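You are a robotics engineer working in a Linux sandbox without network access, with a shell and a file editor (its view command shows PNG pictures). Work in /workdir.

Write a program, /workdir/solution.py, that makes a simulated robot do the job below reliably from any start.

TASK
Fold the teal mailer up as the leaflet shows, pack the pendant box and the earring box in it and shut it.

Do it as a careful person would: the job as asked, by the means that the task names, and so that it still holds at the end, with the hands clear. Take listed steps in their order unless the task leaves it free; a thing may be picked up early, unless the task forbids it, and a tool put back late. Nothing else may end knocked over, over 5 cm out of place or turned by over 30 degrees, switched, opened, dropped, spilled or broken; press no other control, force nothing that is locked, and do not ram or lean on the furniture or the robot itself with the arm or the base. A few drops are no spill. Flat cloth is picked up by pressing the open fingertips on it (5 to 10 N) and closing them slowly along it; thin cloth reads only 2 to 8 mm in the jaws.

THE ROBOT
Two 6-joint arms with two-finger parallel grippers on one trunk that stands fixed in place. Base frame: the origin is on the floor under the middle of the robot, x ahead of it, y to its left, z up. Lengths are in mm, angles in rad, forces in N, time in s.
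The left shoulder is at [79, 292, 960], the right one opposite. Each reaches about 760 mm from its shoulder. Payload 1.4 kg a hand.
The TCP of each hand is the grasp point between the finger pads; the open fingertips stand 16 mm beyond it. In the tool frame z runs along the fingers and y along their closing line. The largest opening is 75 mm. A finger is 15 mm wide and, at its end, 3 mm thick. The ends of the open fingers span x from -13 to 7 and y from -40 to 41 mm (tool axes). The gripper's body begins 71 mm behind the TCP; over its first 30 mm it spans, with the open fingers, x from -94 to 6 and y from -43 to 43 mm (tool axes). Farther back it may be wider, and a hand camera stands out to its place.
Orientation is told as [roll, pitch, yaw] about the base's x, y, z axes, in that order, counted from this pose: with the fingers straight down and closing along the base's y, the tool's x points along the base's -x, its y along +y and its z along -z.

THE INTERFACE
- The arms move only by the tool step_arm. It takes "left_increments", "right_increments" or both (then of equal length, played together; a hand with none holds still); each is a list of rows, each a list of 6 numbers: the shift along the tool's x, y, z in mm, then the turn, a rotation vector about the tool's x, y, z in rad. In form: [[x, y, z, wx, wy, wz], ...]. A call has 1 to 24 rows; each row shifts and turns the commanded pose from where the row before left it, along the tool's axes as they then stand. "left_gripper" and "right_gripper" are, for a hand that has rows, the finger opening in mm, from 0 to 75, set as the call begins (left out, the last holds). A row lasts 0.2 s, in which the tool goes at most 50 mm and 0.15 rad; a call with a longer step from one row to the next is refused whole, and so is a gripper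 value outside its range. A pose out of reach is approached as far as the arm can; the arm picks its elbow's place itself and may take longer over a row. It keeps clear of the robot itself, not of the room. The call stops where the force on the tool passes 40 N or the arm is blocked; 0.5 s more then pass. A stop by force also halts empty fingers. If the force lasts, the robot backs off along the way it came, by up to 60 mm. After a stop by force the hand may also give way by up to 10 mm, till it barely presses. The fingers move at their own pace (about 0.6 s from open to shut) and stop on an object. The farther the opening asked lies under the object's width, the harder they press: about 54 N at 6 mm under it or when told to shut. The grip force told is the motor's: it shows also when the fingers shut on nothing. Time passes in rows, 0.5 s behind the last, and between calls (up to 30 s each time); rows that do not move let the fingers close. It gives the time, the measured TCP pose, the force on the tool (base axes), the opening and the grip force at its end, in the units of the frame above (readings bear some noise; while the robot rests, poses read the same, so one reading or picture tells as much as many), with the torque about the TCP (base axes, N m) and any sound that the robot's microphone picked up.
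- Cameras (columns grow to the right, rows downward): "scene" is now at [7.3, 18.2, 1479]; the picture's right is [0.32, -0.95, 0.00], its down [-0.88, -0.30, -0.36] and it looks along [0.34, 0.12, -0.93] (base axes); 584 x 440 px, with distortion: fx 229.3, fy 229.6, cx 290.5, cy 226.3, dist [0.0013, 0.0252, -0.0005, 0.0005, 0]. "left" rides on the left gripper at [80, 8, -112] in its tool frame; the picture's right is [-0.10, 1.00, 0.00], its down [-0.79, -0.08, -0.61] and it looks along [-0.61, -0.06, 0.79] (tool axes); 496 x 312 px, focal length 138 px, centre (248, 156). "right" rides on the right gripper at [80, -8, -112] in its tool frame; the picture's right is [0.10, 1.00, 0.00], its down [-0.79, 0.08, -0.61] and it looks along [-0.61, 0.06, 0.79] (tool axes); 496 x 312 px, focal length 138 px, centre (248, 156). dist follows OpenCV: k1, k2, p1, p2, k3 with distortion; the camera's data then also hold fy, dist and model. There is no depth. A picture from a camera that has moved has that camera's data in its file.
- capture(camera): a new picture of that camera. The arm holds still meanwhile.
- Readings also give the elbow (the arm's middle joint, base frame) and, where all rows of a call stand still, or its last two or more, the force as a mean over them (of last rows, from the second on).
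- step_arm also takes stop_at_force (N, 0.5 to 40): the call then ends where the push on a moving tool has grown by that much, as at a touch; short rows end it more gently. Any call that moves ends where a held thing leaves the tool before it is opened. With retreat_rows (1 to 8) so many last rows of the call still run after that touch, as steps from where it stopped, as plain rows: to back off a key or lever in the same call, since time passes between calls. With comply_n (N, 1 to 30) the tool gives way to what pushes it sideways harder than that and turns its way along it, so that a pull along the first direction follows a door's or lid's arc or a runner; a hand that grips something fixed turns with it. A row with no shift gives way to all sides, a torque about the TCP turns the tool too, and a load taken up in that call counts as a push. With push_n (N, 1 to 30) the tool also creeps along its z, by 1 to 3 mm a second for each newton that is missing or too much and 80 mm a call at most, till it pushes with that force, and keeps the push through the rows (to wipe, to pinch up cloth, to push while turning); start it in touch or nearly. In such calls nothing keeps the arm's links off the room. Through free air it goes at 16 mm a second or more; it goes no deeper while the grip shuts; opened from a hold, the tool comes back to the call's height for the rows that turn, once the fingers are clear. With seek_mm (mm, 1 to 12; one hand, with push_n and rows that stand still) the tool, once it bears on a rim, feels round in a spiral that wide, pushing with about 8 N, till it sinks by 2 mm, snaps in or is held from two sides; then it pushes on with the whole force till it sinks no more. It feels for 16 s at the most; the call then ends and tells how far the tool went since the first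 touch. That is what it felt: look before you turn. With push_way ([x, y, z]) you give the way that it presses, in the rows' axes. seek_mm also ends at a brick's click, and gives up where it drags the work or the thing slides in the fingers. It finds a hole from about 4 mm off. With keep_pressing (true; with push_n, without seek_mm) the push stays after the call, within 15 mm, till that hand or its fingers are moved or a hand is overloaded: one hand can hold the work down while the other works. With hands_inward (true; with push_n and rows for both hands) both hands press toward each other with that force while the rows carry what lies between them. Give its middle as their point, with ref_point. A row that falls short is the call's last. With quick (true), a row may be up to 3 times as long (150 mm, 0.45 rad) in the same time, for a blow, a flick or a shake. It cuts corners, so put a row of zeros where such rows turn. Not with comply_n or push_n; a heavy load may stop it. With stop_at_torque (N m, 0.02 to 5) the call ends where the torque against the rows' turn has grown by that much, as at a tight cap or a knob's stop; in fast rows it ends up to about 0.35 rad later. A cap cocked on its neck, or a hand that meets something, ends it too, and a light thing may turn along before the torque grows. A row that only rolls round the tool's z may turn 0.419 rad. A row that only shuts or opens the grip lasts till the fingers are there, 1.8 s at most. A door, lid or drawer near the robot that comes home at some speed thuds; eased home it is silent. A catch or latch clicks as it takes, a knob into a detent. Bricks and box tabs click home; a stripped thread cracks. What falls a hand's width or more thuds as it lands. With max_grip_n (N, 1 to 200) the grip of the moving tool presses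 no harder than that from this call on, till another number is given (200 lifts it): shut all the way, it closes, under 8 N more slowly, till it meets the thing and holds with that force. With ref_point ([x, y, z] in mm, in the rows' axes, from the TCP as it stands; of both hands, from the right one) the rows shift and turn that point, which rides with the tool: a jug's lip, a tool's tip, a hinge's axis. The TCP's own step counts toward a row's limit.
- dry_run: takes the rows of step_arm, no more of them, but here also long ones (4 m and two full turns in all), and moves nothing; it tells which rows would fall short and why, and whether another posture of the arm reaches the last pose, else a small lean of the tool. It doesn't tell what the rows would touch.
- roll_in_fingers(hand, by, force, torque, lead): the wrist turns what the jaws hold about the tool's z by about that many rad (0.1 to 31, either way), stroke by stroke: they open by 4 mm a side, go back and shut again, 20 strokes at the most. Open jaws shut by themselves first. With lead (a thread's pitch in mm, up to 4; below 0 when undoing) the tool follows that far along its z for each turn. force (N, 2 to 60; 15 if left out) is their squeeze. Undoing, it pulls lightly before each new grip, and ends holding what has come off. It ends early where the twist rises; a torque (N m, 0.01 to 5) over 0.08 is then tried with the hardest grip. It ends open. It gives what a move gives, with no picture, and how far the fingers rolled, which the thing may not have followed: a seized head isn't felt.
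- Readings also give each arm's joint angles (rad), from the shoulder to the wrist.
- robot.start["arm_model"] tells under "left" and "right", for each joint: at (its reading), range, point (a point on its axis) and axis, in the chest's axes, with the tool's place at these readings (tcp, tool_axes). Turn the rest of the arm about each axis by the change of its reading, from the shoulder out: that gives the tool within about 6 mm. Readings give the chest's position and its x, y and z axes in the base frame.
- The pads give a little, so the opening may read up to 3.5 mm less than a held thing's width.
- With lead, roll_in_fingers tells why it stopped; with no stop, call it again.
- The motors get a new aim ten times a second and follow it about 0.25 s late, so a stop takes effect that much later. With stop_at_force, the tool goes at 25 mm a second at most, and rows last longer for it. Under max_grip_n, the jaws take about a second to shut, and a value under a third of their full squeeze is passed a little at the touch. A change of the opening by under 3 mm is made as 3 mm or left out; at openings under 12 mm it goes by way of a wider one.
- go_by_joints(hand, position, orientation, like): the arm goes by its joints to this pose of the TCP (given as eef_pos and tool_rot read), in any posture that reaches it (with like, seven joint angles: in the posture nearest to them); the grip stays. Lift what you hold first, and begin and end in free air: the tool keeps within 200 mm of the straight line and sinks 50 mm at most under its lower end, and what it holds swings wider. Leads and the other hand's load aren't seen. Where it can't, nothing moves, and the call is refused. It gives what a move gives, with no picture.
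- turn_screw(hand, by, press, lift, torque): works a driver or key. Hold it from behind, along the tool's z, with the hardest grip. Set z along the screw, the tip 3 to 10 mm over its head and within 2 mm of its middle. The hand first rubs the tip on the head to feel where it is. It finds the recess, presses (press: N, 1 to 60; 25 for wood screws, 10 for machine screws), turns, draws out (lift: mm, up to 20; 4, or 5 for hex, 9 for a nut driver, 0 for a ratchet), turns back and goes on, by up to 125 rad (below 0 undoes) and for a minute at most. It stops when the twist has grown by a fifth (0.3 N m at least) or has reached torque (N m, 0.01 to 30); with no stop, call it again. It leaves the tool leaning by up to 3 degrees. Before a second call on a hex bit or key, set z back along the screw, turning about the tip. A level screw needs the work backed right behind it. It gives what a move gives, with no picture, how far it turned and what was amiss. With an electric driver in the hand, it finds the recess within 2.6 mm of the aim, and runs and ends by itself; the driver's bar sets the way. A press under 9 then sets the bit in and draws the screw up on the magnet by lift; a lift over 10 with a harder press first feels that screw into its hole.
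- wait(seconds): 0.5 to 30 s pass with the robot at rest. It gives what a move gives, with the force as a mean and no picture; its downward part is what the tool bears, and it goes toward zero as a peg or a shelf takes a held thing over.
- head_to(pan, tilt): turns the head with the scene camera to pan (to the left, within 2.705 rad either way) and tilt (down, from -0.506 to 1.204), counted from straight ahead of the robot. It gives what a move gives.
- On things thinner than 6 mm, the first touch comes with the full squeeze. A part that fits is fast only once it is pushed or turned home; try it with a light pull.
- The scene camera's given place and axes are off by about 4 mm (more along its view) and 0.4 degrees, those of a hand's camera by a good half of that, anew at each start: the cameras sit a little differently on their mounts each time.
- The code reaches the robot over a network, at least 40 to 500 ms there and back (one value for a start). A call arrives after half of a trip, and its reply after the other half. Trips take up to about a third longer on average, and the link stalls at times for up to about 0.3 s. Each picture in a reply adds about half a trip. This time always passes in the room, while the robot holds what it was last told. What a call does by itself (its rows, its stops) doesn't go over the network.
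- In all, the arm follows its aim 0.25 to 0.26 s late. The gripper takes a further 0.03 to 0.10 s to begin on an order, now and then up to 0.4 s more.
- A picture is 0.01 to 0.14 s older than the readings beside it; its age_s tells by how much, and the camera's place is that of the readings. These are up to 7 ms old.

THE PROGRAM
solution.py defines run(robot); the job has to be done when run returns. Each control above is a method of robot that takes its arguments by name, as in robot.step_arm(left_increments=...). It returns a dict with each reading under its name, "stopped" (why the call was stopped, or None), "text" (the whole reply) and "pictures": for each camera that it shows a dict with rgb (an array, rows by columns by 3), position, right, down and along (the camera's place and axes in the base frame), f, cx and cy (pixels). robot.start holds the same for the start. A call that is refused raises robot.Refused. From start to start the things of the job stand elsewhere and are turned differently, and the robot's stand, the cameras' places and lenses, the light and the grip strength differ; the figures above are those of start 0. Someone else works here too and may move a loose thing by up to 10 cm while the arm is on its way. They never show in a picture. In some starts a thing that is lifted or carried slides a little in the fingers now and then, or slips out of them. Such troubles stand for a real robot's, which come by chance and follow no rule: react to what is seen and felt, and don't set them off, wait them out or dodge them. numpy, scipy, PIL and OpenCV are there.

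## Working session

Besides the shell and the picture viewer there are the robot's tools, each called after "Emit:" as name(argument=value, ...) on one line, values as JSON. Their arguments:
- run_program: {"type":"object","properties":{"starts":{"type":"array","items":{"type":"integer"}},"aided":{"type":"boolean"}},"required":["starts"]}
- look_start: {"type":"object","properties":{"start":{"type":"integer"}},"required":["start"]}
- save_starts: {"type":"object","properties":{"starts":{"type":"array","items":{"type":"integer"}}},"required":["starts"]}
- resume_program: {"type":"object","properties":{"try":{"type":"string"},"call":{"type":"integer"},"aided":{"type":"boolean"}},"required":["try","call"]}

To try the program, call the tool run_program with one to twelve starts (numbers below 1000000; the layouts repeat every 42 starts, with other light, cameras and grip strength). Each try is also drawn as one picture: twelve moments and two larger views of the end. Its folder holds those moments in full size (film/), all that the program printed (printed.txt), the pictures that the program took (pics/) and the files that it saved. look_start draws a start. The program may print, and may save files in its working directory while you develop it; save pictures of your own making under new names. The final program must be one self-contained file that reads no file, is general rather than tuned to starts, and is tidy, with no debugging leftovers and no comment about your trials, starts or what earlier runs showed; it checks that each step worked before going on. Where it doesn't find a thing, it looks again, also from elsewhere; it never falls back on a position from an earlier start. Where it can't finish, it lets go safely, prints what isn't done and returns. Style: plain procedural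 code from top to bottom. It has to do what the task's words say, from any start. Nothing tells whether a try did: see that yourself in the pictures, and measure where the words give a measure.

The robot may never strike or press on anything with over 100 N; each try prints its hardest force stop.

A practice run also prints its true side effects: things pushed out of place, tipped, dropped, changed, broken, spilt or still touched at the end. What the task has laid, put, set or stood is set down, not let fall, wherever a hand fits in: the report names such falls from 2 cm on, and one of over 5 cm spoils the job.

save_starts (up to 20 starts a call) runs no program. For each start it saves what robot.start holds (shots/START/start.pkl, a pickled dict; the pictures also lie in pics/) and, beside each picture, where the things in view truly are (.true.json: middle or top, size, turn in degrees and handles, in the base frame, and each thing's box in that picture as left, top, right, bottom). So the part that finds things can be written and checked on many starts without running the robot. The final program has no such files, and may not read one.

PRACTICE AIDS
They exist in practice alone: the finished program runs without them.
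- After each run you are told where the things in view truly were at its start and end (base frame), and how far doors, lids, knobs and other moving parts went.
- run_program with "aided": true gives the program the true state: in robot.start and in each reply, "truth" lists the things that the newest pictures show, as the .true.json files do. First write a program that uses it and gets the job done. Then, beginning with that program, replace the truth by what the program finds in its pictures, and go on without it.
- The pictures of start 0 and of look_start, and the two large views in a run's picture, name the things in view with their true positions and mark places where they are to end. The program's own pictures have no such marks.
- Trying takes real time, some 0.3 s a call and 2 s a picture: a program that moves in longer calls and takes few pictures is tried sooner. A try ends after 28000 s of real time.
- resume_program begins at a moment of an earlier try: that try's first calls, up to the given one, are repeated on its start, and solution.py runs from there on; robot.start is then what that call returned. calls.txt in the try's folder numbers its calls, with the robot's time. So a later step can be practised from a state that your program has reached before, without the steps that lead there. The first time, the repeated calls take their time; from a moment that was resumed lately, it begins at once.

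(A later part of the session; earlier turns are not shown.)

```bash
cd /workdir; ls; wc -l kin.py model.py motion.py vision.py things.py ops.py pack.py main.py dev.py; cat b.sh
```

```text
__pycache__
b.sh
cal0.py
calls.sh
colfit.py
corners.pkl
crop.py
dev.py
embed.py
fake.py
fit0.py
fs.sh
grid
kin.py
lib.py
logpics.py
logv.py
main.py
mk.sh
model.py
mont.py
motion.py
off.py
old
ops.py
out.sh
outs.sh
pack.py
pics
plot.py
prim.py
rp.py
runs
shots
show.sh
solution.py
spheres.npy
start0
state.py
things.py
tmp
util.py
v.sh
vision.py
vt.py
w.sh
x0.py
x1.py
x2.py
x3.py
   114 kin.py
   205 model.py
   241 motion.py
   337 vision.py
   101 things.py
   722 ops.py
   221 pack.py
   220 main.py
   116 dev.py
  2277 total
#!/bin/bash
cd /workdir; ./mk.sh kin.py model.py motion.py vision.py things.py ops.py pack.py main.py dev.py "$@"
```

```bash
cd /workdir; cat main.py
```

```text
from pack import *


# ---------------------------------------------------------------- the job

FLAT_PLACE, TRAY_PLACE = (395, 45, -69), (420, 45, -78)  # where both hands get at the flat blank, and at the tray


class Unfinished(Exception):
    """A part of the job that could not be done."""


def begin(robot):
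    S.clear()
    S.update(robot=robot, x=np.r_[380, 70, -45, np.zeros(SIZE - 3)], P=np.diag(DOUBT ** 2), edge=np.array([1.0, 0, 0]),
             things={}, load={}, carried={}, hold={}, lost=set(), seat={})
    note(robot.start)
    S['aim'], S['sent'] = dict(S['q']), dict(S['q'])
    S['trail'], S['bias'] = ({hand: np.zeros(6) for hand in HANDS} for _ in range(2))
    S['goal'] = {hand: (where(hand), np.zeros(6)) for hand in HANDS}
    S['opening'] = {hand: 75.0 for hand in HANDS}


def survey():
    """Find the flat blank and what stands round it, and learn where the hands and their cameras truly are."""
    views = []
    for yaw, y in ((-40, 280), (30, 280), (0, 200), (-70, 330)):
        for hand in HANDS:
            travel(hand, pose(stance(yaw * SIDE[hand]), [320, y * SIDE[hand], 1040]), 75)
        views += pictures()
        if len(views) > 3:
            S['x'] = locate(views, np.r_[380, 70, -45, np.zeros(SIZE - 3)], np.array([260, 300, 180]))
            S['x'] = fit(views, S['x'], S['P'] + np.diag(WANDER ** 2))[0]
            if find_room(views):
                break
    seen = {hand: [] for hand in HANDS}
    for k, spot in enumerate((60, 0, 90)):
        for hand in HANDS:
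            seen[hand].append(overlook(hand, apply(mailer(), [-SIDE[hand] * spot, 30 * SIDE[hand], 0]), 170 - 35 * k, seen[hand]))
        close = pictures()
        for view in close[:2] if k == 0 else ():
            part, S['x'][part], S['P'][np.ix_(part, part)] = seat_camera(view)
        estimate(close)
        report(())
    S['x'][PLAY] = 0
    find_room(views)
    S['surveyed'] = S['matched'].sum() > 0.5 * S['seen'].sum() and all(name in S['things'] for name in ITEMS)


def free_place(target):
    """The place nearest to target at which the mailer lies on the table, clear of other things."""
    def judge(figures):
        shapes = shape(dict(zip(('x', 'y', 'yaw'), figures.T)))
        pins = inland(apply(mailer(figures), [(125, 0, 0), (-125, 0, 0), (0, -30, 0)])).min(1)
        return np.minimum(card_room(shapes), 14) + np.minimum(pins - 40, 0) - 0.2 * np.linalg.norm((figures - target) * [1.3, 1, 5], axis=1)

    return search(np.subtract(target, (70, 90, 15)), np.add(target, (70, 90, 15)), judge, 300, 5, target)[0]


def bring_to(target, within=25):
    """Slide the mailer to a good place for the work to come, unless it lies near enough. Tells whether it was slid."""
    place = free_place(target)
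    far = np.linalg.norm((S['x'][:3] - place) * [1, 0.6, 3]) > within
    if far:
        slide(place)
    return far


def work(hand, make_job, place):
    """Do a fold; where the hands cannot get at it, slide the mailer to this place first."""
    if not fold(hand, make_job, 0) and not bring_to(place) and not fold(hand, make_job, 18):
        raise Trouble('the hands cannot get at the ' + make_job()['panel'])


def lift(name, place):
    mark, hand, figures = max((plan_lever(hand, name) for hand in HANDS), key=lambda plan: plan[0])
    debug('plan lever', name, mark)
    if mark > 6 or not bring_to(place, 15):
        if mark < -15:
            raise Trouble('no hand can get at the ' + name)
        lever(name, hand, figures)


def raise_front():
    if angle('front wall') < 13:
        lift('front wall', FLAT_PLACE)
    else:
        work('right', front_job, FLAT_PLACE)


def raise_back():
    if angle('back wall') > 30:
        work('left', back_job, FLAT_PLACE)
    elif angle('left lid wing') < 13 and angle('back wall') < 12:
        lift('left lid wing', FLAT_PLACE)
    else:
        work('left', scoop_job, FLAT_PLACE)


def raise_side(side):
    if angle(side + ' outer wall') < 12 and raised(side + ' inner wall') < 11:
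        lift(side + ' inner wall', TRAY_PLACE)
    else:
        work(side, lambda: side_job(side), TRAY_PLACE)


def roll_side(side):
    """Roll a side wall over the ears; first set right what has sprung back."""
    if angle(side + ' outer wall') < 36:
        return raise_side(side)
    for wall in ('back wall', 'front wall'):
        if angle(wall) < 80 and not rolled(other(side)):
            work(side, lambda: upright_job(wall, side), TRAY_PLACE)
    work(side, lambda: bite_job(side), TRAY_PLACE)


def shut_lid():
    if angle('tuck flap') < 25:
        work('left', tuck_job, TRAY_PLACE)
    else:
        work('right', shut_job, TRAY_PLACE)


def back_off(hand):
    """Take a hand off whatever it touches, wherever it has stopped."""
    S['hold'].pop(hand, None)
    T, width = where(hand), S['reply'][hand + '_width']
    if hand not in S['load'] and S['reply'][hand + '_grasp_force'] > 4 and width > 1.5:
        move(hand, T, grip=min(width + 16, 75), max_grip_n=200, rest=1)
    if np.linalg.norm((T - home(hand))[:3, 3]) > 25:
        move(hand, shift(0, 0, 45) @ T if hand in S['load'] else shift(0, 0, 15) @ T @ shift(0, 0, -35), speed=12)


def recover():
    """After a mishap, take the hands off and see anew how things stand."""
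    lost = [name for name, (hand, _) in S['carried'].items() if abs(S['reply'][hand + '_width'] - 2 * ITEMS[name][1] - 1) > 7]
    for name in lost:
        release(name)
    for hand in sorted(HANDS, key=lambda hand: hand in S['hold']):
        back_off(hand)
    look()
    for hand in HANDS:
        if hand not in S['load']:
            overlook(hand, apply(mailer(), [-60 * SIDE[hand], 30, 40]), 170)
    look(*S['working'])
    for name in lost:
        seek(name, S['things'][name][0][:2, 3], 150)


def stage(what, done, step, tries, enough=None):
    """Repeat a step till it has done its work."""
    for _ in range(tries):
        if done():
            return
        try:
            if S.pop('upset', False):
                recover()
            if not done():
                step()
        except (Trouble, S['robot'].Refused) as trouble:
            print('While trying to %s: %s.' % (what, trouble))
            S['upset'] = True
    if not (enough or done)():
        raise Unfinished(what)


def set_crease(name, least, step, tries=4, enough=None):
    S['working'] = [name]
    stage('fold the ' + name, lambda: raised(name) >= least, step, tries, lambda: raised(name) >= (enough or least))


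def fold_tray():
    S['working'] = []
    stage('slide the blank within reach', lambda: S.get('placed'), lambda: S.update(placed=not bring_to(FLAT_PLACE)), 3, lambda: True)
    for name in ('right inner wall', 'left inner wall', 'left lid wing'):
        set_crease(name, 13, lambda: lift(name, FLAT_PLACE), 8, 10)
    set_crease('front wall', 82, raise_front, 12, 76)
    set_crease('back wall', 82, raise_back, 9, 76)
    stage('flatten the lid wing', lambda: angle('left lid wing') < 6, lambda: work('left', flatten_job, FLAT_PLACE), 3, lambda: True)
    stage('slide the tray within reach', lambda: S.get('turned'), lambda: S.update(turned=not bring_to(TRAY_PLACE)), 3, lambda: True)
    for name in ('left back ear', 'left front ear', 'right back ear', 'right front ear'):
        set_crease(name, 78, lambda: work(name.split()[0], lambda: ear_job(name), TRAY_PLACE), 5, 68)
    for side in HANDS:
        S['working'] = [side + ' outer wall']
        stage('roll the %s wall' % side, lambda: rolled(side), lambda: roll_side(side), 9)


def pack_boxes():
    def find_both():
        for name in ITEMS:
            seek(name, S['things'][name][0][:2, 3], 70)
        S['found'] = True

    S['working'] = []
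    stage('find the boxes', lambda: S.get('found'), find_both, 3)
    stage('pack the boxes', lambda: not S['carried'] and all(map(in_tray, ITEMS)), pack_step, 14)
    for name in ITEMS:
        del S['things'][name]


def shut_mailer():
    for side in ('right', 'left'):
        set_crease(side + ' lid wing', 80, lambda: work(side, lambda: wing_job(side), TRAY_PLACE), 5, 72)
    S['working'] = ['lid', 'tuck flap']
    stage('shut the lid', lambda: angle('lid') > 85, shut_lid, 8)


def run(robot):
    begin(robot)
    try:
        S['working'] = []
        stage('find the mailer and the boxes', lambda: S.get('surveyed'), survey, 3)
        fold_tray()
        pack_boxes()
        shut_mailer()
        print('The mailer is folded, packed and shut.')
    except Unfinished as what:
        print('Not done: could not %s, nor go on to the steps after it.' % what)
    for hand in HANDS:
        park(hand)
```

```bash
cd /workdir; cat kin.py model.py
```

```text
import re

import numpy as np
import cv2
from scipy.spatial.transform import Rotation

HANDS = ('left', 'right')
TABLE = 740.0
S = {}


# ---------------------------------------------------------------- geometry

def turn(axis, degrees):
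    """Rotation about a coordinate axis as 4x4; degrees may be an array."""
    a = np.radians(np.asarray(degrees, float))
    i, j = (axis + 1) % 3, (axis + 2) % 3
    T = np.zeros(a.shape + (4, 4)) + np.eye(4)
    T[..., i, i] = T[..., j, j] = np.cos(a)
    T[..., j, i] = np.sin(a)
    T[..., i, j] = -np.sin(a)
    return T


def shift(x, y=0.0, z=0.0):
    x, y, z = np.broadcast_arrays(x, y, z)
    T = np.zeros(x.shape + (4, 4)) + np.eye(4)
    T[..., 0, 3], T[..., 1, 3], T[..., 2, 3] = x, y, z
    return T


def pose(R, p):
    R, p = np.asarray(R, float), np.asarray(p, float)
    T = np.zeros(np.broadcast_shapes(R.shape[:-2], p.shape[:-1]) + (4, 4)) + np.eye(4)
    T[..., :3, :3] = R[..., :3, :3]
    T[..., :3, 3] = p
    return T


def inv(T):
    R = np.swapaxes(T[..., :3, :3], -1, -2)
    return pose(R, -(R @ T[..., :3, 3:])[..., 0])


def apply(T, points):
    points = np.asarray(points, float)
    if points.ndim == 1:
        return T[..., :3, :3] @ points + T[..., :3, 3]
    return points @ np.swapaxes(T[..., :3, :3], -1, -2) + T[..., None, :3, 3]


def twist(v):
    """Pose from a shift (mm) and a rotation vector (rad)."""
    return pose(cv2.Rodrigues(np.array(v[3:6], float))[0], v[:3])


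def untwist(T):
    return np.r_[T[:3, 3], Rotation.from_matrix(T[:3, :3]).as_rotvec()]


def unit(v):
    v = np.asarray(v, float)
    return v / (np.linalg.norm(v, axis=-1, keepdims=True) + 1e-12)


# ---------------------------------------------------------------- arms

DOWN = np.diag([-1.0, 1, -1, 1])
SIDE = {'left': 1, 'right': -1}
LOW = np.array([-148, -88, 41, -88, -88, -118.0])  # a straighter elbow lets the hand lag behind its readings
HIGH = np.array([148, 118, 175, 88, 88, 118.0])
TOOL = shift(44, 0, 166.3)


def links(hand, q):
    """Frames of the six links for joint angles in degrees; the last one is the TCP."""
    T = shift(60, 300 * SIDE[hand], 960) @ turn(2, q[..., 0])
    frames = [T]
    for k, offset, axis in ((1, (20, 0, 0), 1), (2, (0, 0, 264), 1), (3, (-60, 0, 245), 1), (4, (0, 0, 74), 0)):
        T = T @ shift(*offset) @ turn(axis, q[..., k])
        frames.append(T)
    return np.stack(frames + [T @ turn(2, q[..., 5]) @ TOOL], -3)


def forward(hand, q):
    return links(hand, q)[..., 5, :, :]


def inverse(hand, T):
    """Joint angles for TCP poses; a pose out of reach gives a stretched elbow beyond its limit."""
    wrist = (T @ inv(TOOL))[..., :3, 3] - [60, 300 * SIDE[hand], 960]
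    q0 = np.arctan2(wrist[..., 1], wrist[..., 0])
    R = turn(2, -np.degrees(q0)) @ T
    pitch = np.arctan2(R[..., 0, 2], R[..., 2, 2]) % (2 * np.pi)
    r = np.hypot(wrist[..., 0], wrist[..., 1]) - 20 - 74 * np.sin(pitch)
    z = wrist[..., 2] - 74 * np.cos(pitch)
    fore = np.hypot(60, 245)
    bend = np.arccos(np.clip((r * r + z * z - 264 ** 2 - fore ** 2) / (2 * 264 * fore), -1, 1))
    q1 = np.arctan2(r, z) - np.arctan2(fore * np.sin(bend), 264 + fore * np.cos(bend))
    q2 = np.where(bend > 0.1, bend + np.arctan2(60, 245), -1.0)
    q4 = -np.arcsin(np.clip(R[..., 1, 2], -1, 1))
    return np.degrees(np.stack([q0, q1, q2, pitch - q1 - q2, q4, np.arctan2(R[..., 1, 0], R[..., 1, 1])], -1))


def jacobian(hand, q, point):
    """Motion and turn, per rad of each joint, of a point that rides with the hand: (..., 6, 6)."""
    F = links(hand, q)
    axes = np.stack([F[..., k, :3, a] for k, a in enumerate((2, 1, 1, 1, 0, 2))], -2)
    return np.concatenate([np.cross(axes, point[..., None, :] - F[..., :3, 3][..., [0, 1, 2, 3, 4, 4], :]), axes], -1)


def reading(reply, hand):
    R = Rotation.from_euler('xyz', reply[hand + '_tool_rot']).as_matrix()
    return pose(R, reply[hand + '_eef_pos']) @ DOWN
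from kin import *


# ---------------------------------------------------------------- the mailer
# Mailer frame: origin on the table under the middle of the base, x to the right, y toward the lid.

def blank():
    """Each panel: parent, a point of its crease, its outward direction and its outline, all as it lies flat."""
    def both(half):
        return half + [(-x, y) for x, y in half[::-1]]

    panels = {
        'base': (None, (0, 0), 0, both([(93.3, -51.5), (93.3, 51.5)])),
        'front wall': ('base', (0, -51.5), -90, both([(90, -114), (90, -51.5)])),
        'back wall': ('base', (0, 51.5), 90, both([(90, 51.5), (90, 114.4)])),
        'lid': ('back wall', (0, 114.4), 90, both([(82, 114.4), (82, 214)])),
        'tuck flap': ('lid', (0, 214), 90, both([(77, 214), (77, 252), (72, 265), (59, 270)]))}
    ear = [(90, 54), (137, 54), (137, 97.5), (112, 112), (90, 112)]
    for side, s in (('left ', -1), ('right ', 1)):
        for name, parent, point, outline in (
                ('front ear', 'front wall', (90, -83), [(x, -y) for x, y in ear[::-1]]),
                ('back ear', 'back wall', (90, 83), ear),
                ('outer wall', 'base', (93.3, 0), [(93.3, -52), (156.3, -52), (156.3, 52), (93.3, 52)]),
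                ('wall top', side + 'outer wall', (156.3, 0), [(156.3, -48.5), (163.3, -48.5), (163.3, 48.5), (156.3, 48.5)]),
                ('inner wall', side + 'wall top', (163.3, 0), [(163.3, -48.5), (224, -45.5), (224, 45.5), (163.3, 48.5)]),
                ('lid wing', 'lid', (82, 165), [(82, 115.5), (100, 122), (120, 138), (136, 159), (136, 186), (82, 205)])):
            panels[side + name] = (parent, (s * point[0], point[1]), 90 - 90 * s, [(s * x, y) for x, y in outline[::s]])
    return panels


BLANK = blank()
NAMES = list(BLANK)
INDEX = {name: i for i, name in enumerate(NAMES)}
PARENT = [INDEX.get(BLANK[name][0], -1) for name in NAMES]
FLAT = np.array([shift(*BLANK[name][1]) @ turn(2, BLANK[name][2]) for name in NAMES])
OUTLINE = [apply(inv(FLAT[i]), [(x, y, 0) for x, y in BLANK[name][3]])[:, :2] for i, name in enumerate(NAMES)]
CARD = 1.5


def borders(outline):
    """The lines round a convex outline as (nx, ny, c), positive outside, padded to eight."""
    d = unit(np.roll(outline, -1, 0) - outline)
    n = np.c_[d[:, 1], -d[:, 0]]
    return np.resize(np.c_[n, -(n * outline).sum(1)], (8, 3))


BORDER = np.array([borders(outline) for outline in OUTLINE])

# The estimate S['x']: the mailer's place, its creases, how it is raised off the table,
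# for each arm the joints' offsets, a shift, the camera's seat and the joints' passing play, and the scene camera's seat.
SLOT = {name: i for i, name in enumerate(['x', 'y', 'yaw'] + NAMES[1:] + ['lift', 'tilt', 'roll'])}
ARM = {'left': 22, 'right': 43, 'scene': 64}
SIZE = 70


def angle(name):
    return S['x'][SLOT[name]]


def shape(changes=None):
    """The mailer as estimated, with some figures changed; lists of figures give a run of shapes."""
    values = np.broadcast_arrays(0, *(changes or {}).values())
    x = S['x'][:22] + np.zeros(values[0].shape + (1,))
    for name, value in zip(changes or {}, values[1:]):
        x[..., SLOT[name]] = value
    return x


def mailer(x=None):
    x = S['x'] if x is None else x
    return shift(x[..., 0], x[..., 1], TABLE) @ turn(2, x[..., 2])


def panels(x):
    """Frames of all panels: x outward from the crease, y along it, z the way it folds."""
    x = np.asarray(x)
    lift, tilt, roll = np.moveaxis(x[..., 19:22], -1, 0)
    frames = [mailer(x) @ shift(0, 51.5, CARD + lift) @ turn(0, -tilt) @ turn(1, roll) @ shift(0, -51.5)]
    for i in range(1, len(NAMES)):
        frames.append(frames[PARENT[i]] @ inv(FLAT[PARENT[i]]) @ FLAT[i] @ turn(1, -x[..., 2 + i]))
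    return np.stack(frames, -3)


def panel(name, x=None):
    return panels(shape() if x is None else x)[..., INDEX[name], :, :]


def depth_in(name, points):
    """How far points of a panel's plane lie inside its outline."""
    return -(points[..., :2] @ BORDER[INDEX[name], :, :2].T + BORDER[INDEX[name], :, 2]).max(-1)


def inland(points):
    """How far points lie inside the table's front edge."""
    return points[..., :2] @ S['edge'][:2] - S['edge'][2]


RIM = [np.vstack([np.linspace(a, b, int(np.linalg.norm(b - a) / 18) + 1, endpoint=False) for a, b in zip(outline, np.roll(outline, -1, 0))])
       for outline in OUTLINE]


def box_distance(points, frame, half):
    d = np.abs(apply(inv(frame), points.reshape(-1, 3))) - half
    return (np.linalg.norm(np.maximum(d, 0), axis=1) + np.minimum(d.max(1), 0)).reshape(points.shape[:-1])


def plate_distance(points):
    return np.hypot(np.maximum(points[..., 0] - 172, 0), np.maximum(np.abs(points[..., 2] - 865) - 42, 0))


def card_points(frames):
    return np.concatenate([apply(frames[..., i, :, :], np.c_[rim, 0 * rim[:, 0]]) for i, rim in enumerate(RIM)], -2)


def card_room(shapes):
    """Free room round the mailer in each of these shapes; its base has to stay on the table."""
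    points = card_points(panels(shapes))
    free = np.minimum(plate_distance(points).min(-1), inland(points[..., :len(RIM[0]), :]).min(-1))
    for frame, half in S['things'].values():
        free = np.minimum(free, box_distance(points, frame, half).min(-1))
    return free


def card_distance(frames, points):
    """Distance of points (..., K, n, 3) from each panel of the K shapes: (..., K, panel, n)."""
    local = apply(inv(frames).astype(np.float32), points[..., None, :, :]).astype(np.float32)
    outside = (local[..., :2] @ np.swapaxes(BORDER[..., :2], 1, 2).astype(np.float32) + BORDER[:, None, :, 2].astype(np.float32)).max(-1)
    return np.hypot(np.maximum(outside, 0), local[..., 2]) - CARD


# ---------------------------------------------------------------- shapes of the robot
# Hand poses below are those of the fingertips' end, with the tool's axes.

TIP = 16.0
ARM_BALLS = np.array([
    [1, 0, 0, 264, 50], [2, 0, 0, 60, 40], [2, -18, 0, 118, 36], [2, -40, 0, 182, 38], [2, -60, 0, 245, 42],
    [2, -60, 16, 250, 42], [2, -60, -16, 250, 42], [3, 0, 0, 74, 34], [3, -38, 0, 74, 40], [3, 20, 0, 74, 40],
    [3, -35, 0, 35, 38], [4, 0, 0, 0, 34], [4, 0, 0, 35, 32]])


def hand_balls(opening):
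    """Balls (x, y, z, radius) that fill the hand."""
    balls = []
    for h, width, count in ((1.5, 12, 3), (7, 17, 3), (13, 22, 3), (20, 28, 3), (28, 34, 3), (38, 41, 3), (50, 50, 3), (62, 60, 3), (74, 80, 4)):
        r = 1.25 + 0.115 * h
        for x in np.linspace(6 - r, 6 - width + r, count):
            balls += [(x, s * (opening / 2 + r), -h, r) for s in (-1, 1)]
    balls += [(x, y, -98, 15) for x in (-8, -32, -56, -80) for y in (-29, 0, 29)]
    return np.array(balls + [(-44, 0, -130, 32), (10, 0, -135, 12), (45, 0, -138, 12), (92, 0, -132, 24)])


def calibrated(hand, q, x=None):
    """True link frames for joint readings q."""
    c = (S['x'] if x is None else x)[..., ARM[hand]:]
    return shift(*c[..., 6:9].T)[..., None, :, :] @ links(hand, q + c[..., :6] + c[..., 15:21])


def tip_pose(hand, q):
    return calibrated(hand, q)[..., 5, :, :] @ shift(0, 0, TIP)


def joints_for(hand, T):
    c = S['x'][ARM[hand]:]
    return inverse(hand, shift(*-c[6:9]) @ T @ shift(0, 0, -TIP)) - c[:6] - c[15:21]


def body(hand, q, opening, frames=calibrated):
    """Centres (..., n, 3) and radii of the balls of arm and hand, and how far each lies behind the fingertips."""
    F = frames(hand, q)
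    G = F[..., ARM_BALLS[:, 0], :, :]
    arm = (G[..., :3, :3] @ ARM_BALLS[:, 1:4, None])[..., 0] + G[..., :3, 3]
    balls = np.vstack([hand_balls(opening), *S['load'].get(hand, [])])
    centres = np.concatenate([arm, apply(F[..., 5, :, :] @ shift(0, 0, TIP), balls[:, :3])], -2)
    return centres, np.r_[ARM_BALLS[:, 4], balls[:, 3]], np.r_[np.full(len(ARM_BALLS), 200), -balls[:, 2]]


def room(hand, q, opening, shapes=None, touching=()):
    """Least free room (mm) along joint paths (..., K, 6); the fingertips may be nearer to the panels that they are to touch."""
    centres, radii, behind = body(hand, q, opening)
    near = np.maximum(0, 16 - 0.3 * behind) * bool(touching)
    slack = 0.3 * near - radii
    free = centres[..., 2] - TABLE + near - radii
    frames = panels(np.atleast_2d(shape() if shapes is None else shapes))
    free = np.minimum(free, (card_distance(frames, centres) + 0.7 * np.outer([name in touching for name in NAMES], near)).min(-2) + slack)
    for frame, half in S['things'].values():
        free = np.minimum(free, box_distance(centres, frame, half) + slack)
    free = np.minimum(free, np.where(np.arange(len(radii)) > 3, plate_distance(centres) - radii - 12, 99))
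    limits = 2.5 * np.minimum(q - LOW, HIGH - q).min(-1)
    return np.minimum(free.min(-1), limits).min(-1)


def arm_gap(hand, q, other_q):
    """Free room between the two arms, less a margin for the robot's own guard."""
    def coarse(hand, q):
        centres, radii, behind = body(hand, q, S['opening'][hand], links)
        keep = (behind > 70) | (np.arange(len(behind)) % 5 == 0)
        return centres[..., keep, :], radii[keep]

    (a, ra), (b, rb) = coarse(hand, q), coarse(other(hand), other_q)
    d = (a * a).sum(-1)[..., :, None] + (b * b).sum(-1)[..., None, :] - 2 * a @ np.swapaxes(b, -1, -2)
    return (np.sqrt(np.maximum(d, 0)) - ra[:, None] - rb).min((-1, -2)) - 25


def other(hand):
    return 'left' if hand == 'right' else 'right'
```

```bash
cd /workdir; cat motion.py
```

```text
from model import *


# ---------------------------------------------------------------- moving

STIFFNESS = np.array([400, 400, 400, 10, 10, 10.0])
FRICTION = np.array([0.12, 0.22, 0.22, 0.55, 0.7, 0.55])  # degrees by which a moving joint trails its aim
RANDOM = np.random.default_rng(0)


class Trouble(Exception):
    """A step that could not be done."""


def note(reply):
    S['reply'] = reply
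    S['clicked'] = S.get('clicked') or 'heard: click' in reply['text']
    S['q'] = {hand: inverse(hand, reading(reply, hand)) for hand in HANDS}
    return reply


def where(hand):
    return tip_pose(hand, S['q'][hand])


def sag(hand, q, load):
    """How far the soft joints have to be aimed past q for the hand to exert a load: force (N) and torque (N mm)."""
    J = jacobian(hand, q, apply(forward(hand, q), [0, 0, TIP]))
    return np.degrees(J @ load / 1000 / STIFFNESS)


def bearing(T, point, force):
    """The load of a force that acts at a point of the hand."""
    return np.r_[force, np.cross(T[:3, :3] @ point, force)]


def drive(paths, speed=40, rest=0, grip=None, **options):
    """Play joint paths, one for each hand in paths, at so many mm a row."""
    paths = {hand: np.vstack([S['aim'][hand], path]) for hand, path in paths.items()}
    count = max(len(path) for path in paths.values())
    paths = {hand: path[np.minimum(np.arange(count), len(path) - 1)] for hand, path in paths.items()}
    fine = np.linspace(0, count - 1, 12 * (count - 1) + 1)
    need = np.zeros(len(fine) - 1)
    speed = np.interp(fine[1:], np.arange(1, count), np.resize(speed, count - 1))

    def at(path, t):
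        return np.stack([np.interp(t, np.arange(count), path[:, j]) for j in range(6)], 1)

    for hand, path in paths.items():
        q = at(path, fine)
        T = forward(hand, q)
        step = inv(T[:-1]) @ T[1:]
        spin = Rotation.from_matrix(step[:, :3, :3]).magnitude()
        need = np.max([need, np.linalg.norm(step[:, :3, 3], axis=1) / speed, spin / np.minimum(0.115, speed / 150),
                       np.abs(np.diff(q, axis=0)).max(1) / 10], 0)
    clock = np.r_[0, np.cumsum(need + 1e-6)]
    t = np.interp(np.linspace(0, clock[-1], int(clock[-1]) + 2), clock, fine)
    t = np.r_[t, [count - 1] * rest]
    aims = {hand: at(path, t) for hand, path in paths.items()}
    for hand in paths if grip is not None else ():
        options[hand + '_gripper'] = S['opening'][hand] = float(grip)
    sent = {hand: [S['sent'][hand]] for hand in paths}
    for hand, q in aims.items():
        for aim, step in zip(q[1:], np.diff(q, axis=0)):
            S['trail'][hand] = np.clip(S['trail'][hand] + 3 * step, -FRICTION, FRICTION)
            sent[hand].append(aim + S['trail'][hand] + S['bias'][hand])
    for first in range(0, len(t) - 1, 24):
        for hand, q in sent.items():
            T = forward(hand, np.array(q[first:first + 25]))
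            options[hand + '_increments'] = [untwist(step).tolist() for step in inv(T[:-1]) @ T[1:]]
            S['aim'][hand], S['sent'][hand] = aims[hand][first:first + 25][-1], q[first:first + 25][-1]
        reply = note(S['robot'].step_arm(**options))
        short = re.search(r'(?:as far as the arm can:|stopped in) row (\d+)', reply['text'])
        if reply['stopped'] or short:
            row = first + (int(short[1]) if short else 1)
            rest = {hand: aims[hand][min(row, len(t) - 1):] if hand in aims else S['aim'][hand] for hand in HANDS}
            for hand in HANDS if reply['stopped'] else aims:
                S['lost'].add(hand)
                S['aim'][hand] = S['sent'][hand] = S['q'][hand] if reply['stopped'] else sent[hand][row - 1]
            debug('stopped:', reply['stopped'], [l for l in reply['text'].split('\n') if 'reach' in l], reply['left_force'], reply['right_force'])
            if 'held thing' in str(reply['stopped']) and not S['load']:
                return drive(rest, speed.min())
            S['goal'].update({hand: (where(hand), np.zeros(6)) for hand in HANDS})
            raise Trouble('a hand met something' if reply['stopped'] else 'a pose was out of reach')


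def recall(hand):
    """After a stop, tell a hand in free air anew where it is."""
    if hand in S['lost']:
        T = forward(hand, S['q'][hand])
        S['aim'][hand] = S['sent'][hand] = S['q'][hand]
        S['goal'][hand] = where(hand), np.zeros(6)
        note(S['robot'].go_by_joints(hand=hand, position=T[:3, 3].tolist(),
                                     orientation=Rotation.from_matrix((T @ DOWN)[:3, :3]).as_euler('xyz').tolist()))
        S['lost'].remove(hand)


def between(A, B, count):
    spin = untwist(inv(A) @ B)[3:]
    return np.array([pose(A @ twist([0, 0, 0, *spin * t]), A[:3, 3] + t * (B - A)[:3, 3]) for t in np.linspace(0, 1, count + 1)[1:]])


def aim_along(hand, poses, forces=None):
    """Joint aims that take the fingertips straight through these poses, pressing with these forces."""
    poses = np.reshape(poses, (-1, 4, 4))
    loads = np.zeros((len(poses), 6))
    if forces is not None:
        loads[:, :np.shape(forces)[-1]] = forces
    last, last_force = S['goal'][hand]
    path = []
    for T, force in zip(poses, loads):
        for k, P in enumerate(between(last, T, 4)):
            q = joints_for(hand, P)
            path.append(np.clip(q + sag(hand, q, last_force + (force - last_force) * (k + 1) / 4), LOW + [1, 1, -12, 1, 1, 1], HIGH - 1))
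        last, last_force = T, force
    S['goal'][hand] = last, last_force


def move(hand, poses, forces=None, **options):
    drive({hand: aim_along(hand, poses, forces)}, **options)


def settle(hand, goal, within=1.5, tries=2, **options):
    """Go to a pose in free air and learn what the joints fall short by."""
    move(hand, goal, speed=20, **options)
    for _ in range(tries):
        if np.linalg.norm((goal - where(hand))[:3, 3]) > within:
            S['bias'][hand] = np.clip(S['bias'][hand] + 0.6 * (S['aim'][hand] - S['q'][hand]), -2 * FRICTION - 0.2, 2 * FRICTION + 0.2)
            move(hand, goal)


def route(hand, goal, opening):
    """A joint path to goal that keeps clear of everything: two trees are grown from its ends till they meet."""
    ends = np.clip([joints_for(hand, S['goal'][hand][0]), goal], LOW + 1, HIGH - 1)
    tips = tip_pose(hand, ends)

    def free(q):
        return np.minimum(room(hand, q[:, None], opening), arm_gap(hand, q, S['q'][other(hand)]))

    def line(a, b):
        return np.linspace(a, b, int(np.abs(b - a).max() / 1.5) + 3)[1:]

    def reach(a, b):
        """The part of the straight way from a to b that is clear, and whether that is all of it."""
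        path = line(a, b)
        for first in range(0, len(path), 12):
            q = path[first:first + 12]
            gone = np.linalg.norm(tip_pose(hand, q)[:, None, :3, 3] - tips[:, :3, 3], axis=2)
            clear = free(q) > np.minimum((start_room - 2 + 0.15 * gone).min(1), 22)
            if not clear.all():
                return path[:max(first + clear.argmin() - 1, 0)], False
        return path, True

    def branch(tree, node):
        return branch(tree, tree[node][1]) + [tree[node][0]] if node else [tree[0][0]]

    start_room = free(ends)
    if start_room[1] < -8:
        raise Trouble('no room for the %s hand at its goal' % hand)
    trees = [[(q, 0)] for q in ends]
    for attempt in range(1200):
        side = attempt % 2
        tree, far = trees[side], trees[1 - side]
        node = RANDOM.integers(len(tree))
        if attempt < 2:
            target = tree[0][0]
        elif RANDOM.random() < 0.7:
            T = tip_pose(hand, tree[node][0])
            target = joints_for(hand, shift(*RANDOM.normal([0, 0, 50], 45)) @ T @ shift(0, 0, -RANDOM.uniform(0, 80)))
        else:
            target = tree[node][0] + RANDOM.normal(0, 25, 6)
        grown = reach(tree[node][0], np.clip(target, LOW, HIGH))[0]
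        if len(grown):
            tree.append((grown[-1], node))
            nearest = np.argmin([np.abs(q - grown[-1]).max() for q, _ in far])
            if reach(grown[-1], far[nearest][0])[1]:
                way = branch(tree, len(tree) - 1) + branch(far, nearest)[::-1]
                way = way[::-1] if side else way
                break
    else:
        raise Trouble('no free way for the %s hand' % hand)
    path = np.vstack([way[0]] + [line(a, b) for a, b in zip(way, way[1:])])
    for _ in range(40 * (attempt > 1)):
        i, j = sorted(RANDOM.integers(len(path), size=2))
        if j > i + 4 and reach(path[i], path[j])[1]:
            path = np.vstack([path[:i + 1], line(path[i], path[j]), path[j + 1:]])
    return path


def travel(hand, goal, grip=None):
    opening = S['opening'][hand] if grip is None else grip
    recall(hand)
    S['x'][ARM[hand] + 15:ARM[hand] + 21] = 0
    path = route(hand, joints_for(hand, goal), opening)
    S['goal'][hand] = goal, np.zeros(6)
    drive({hand: path}, speed=np.clip(0.7 * room(hand, path[:, None], opening), 10, 40), grip=grip)


def stance(yaw, toward=0.0, lean=0.0):
    """A hand pointing down, its back toward yaw, its wrist leaning by lean toward that direction."""
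    return turn(2, toward) @ turn(1, lean) @ turn(2, np.subtract(yaw, toward)) @ DOWN


def stances(count, lean=60):
    return stance(RANDOM.uniform(-180, 180, count), RANDOM.uniform(-180, 180, count), lean * np.sqrt(RANDOM.uniform(0, 1, count)))


def rate(hand, paths, opening, shapes=None, cost=0.0, beside=None, touching=NAMES):
    """Marks for candidate paths (N, K, 4, 4): free room in mm, less their cost. beside holds the other arm's joints meanwhile."""
    q = joints_for(hand, paths)
    inside = np.minimum(q - LOW, HIGH - q).min((1, 2))
    cost = cost + np.maximum(np.abs(np.diff(q, axis=1)).max((1, 2), initial=0) - 60, 0) + 0.15 * np.maximum(56 - q[..., 2].min(1), 0)
    low = np.minimum(apply(paths, [[-87, -35, -98], [-87, 35, -98], [92, 0, -132]])[..., 2].min((1, 2)) - TABLE - 25, 0)
    good = np.argsort(0.2 * cost - np.minimum(2.5 * inside, 8) - low)[:450]
    parts = np.array_split(good, len(good) // 40 + 1)
    free = np.concatenate([room(hand, q[part], opening, shapes, touching) for part in parts])
    marks = np.full(len(paths), -9999.0)
    marks[good] = np.minimum(free, 14) + 0.03 * np.minimum(inside[good], 25) - cost[good] + 2 * np.minimum(free - 5, 0)
    if beside is not None:
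        gap = np.concatenate([arm_gap(hand, q[part], beside).min(-1) for part in parts])
        marks[good] += 0.2 * np.minimum(gap - 35, 0) + 2 * np.minimum(gap - 12, 0)
    return marks


def search(low, high, judge, count=1500, rounds=8, seed=None):
    """The best figures between low and high, and their mark: good ones that differ are varied in the next round."""
    width = np.subtract(high, low) + 1e-9
    figures = RANDOM.uniform(low, high, (count, len(low)))
    if seed is not None:
        figures[0] = seed
    for k in range(rounds):
        marks = judge(figures)
        best = []
        for n in np.argsort(-marks):
            if len(best) < 14 and all(np.abs((figures[n] - figures[best]) / width).max(1) > 0.3 * max(1 - 1.6 * k / rounds, 0)):
                best.append(n)
        parents = figures[np.resize(best, 140)]
        spread = 0.1 * 0.15 ** (k / rounds) * width * (RANDOM.random(parents.shape) < 0.6)
        figures, mark = np.clip(np.vstack([figures[best], parents + RANDOM.normal(0, 1, spread.shape) * spread]), low, high), marks[best[0]]
    return figures[0], mark
```

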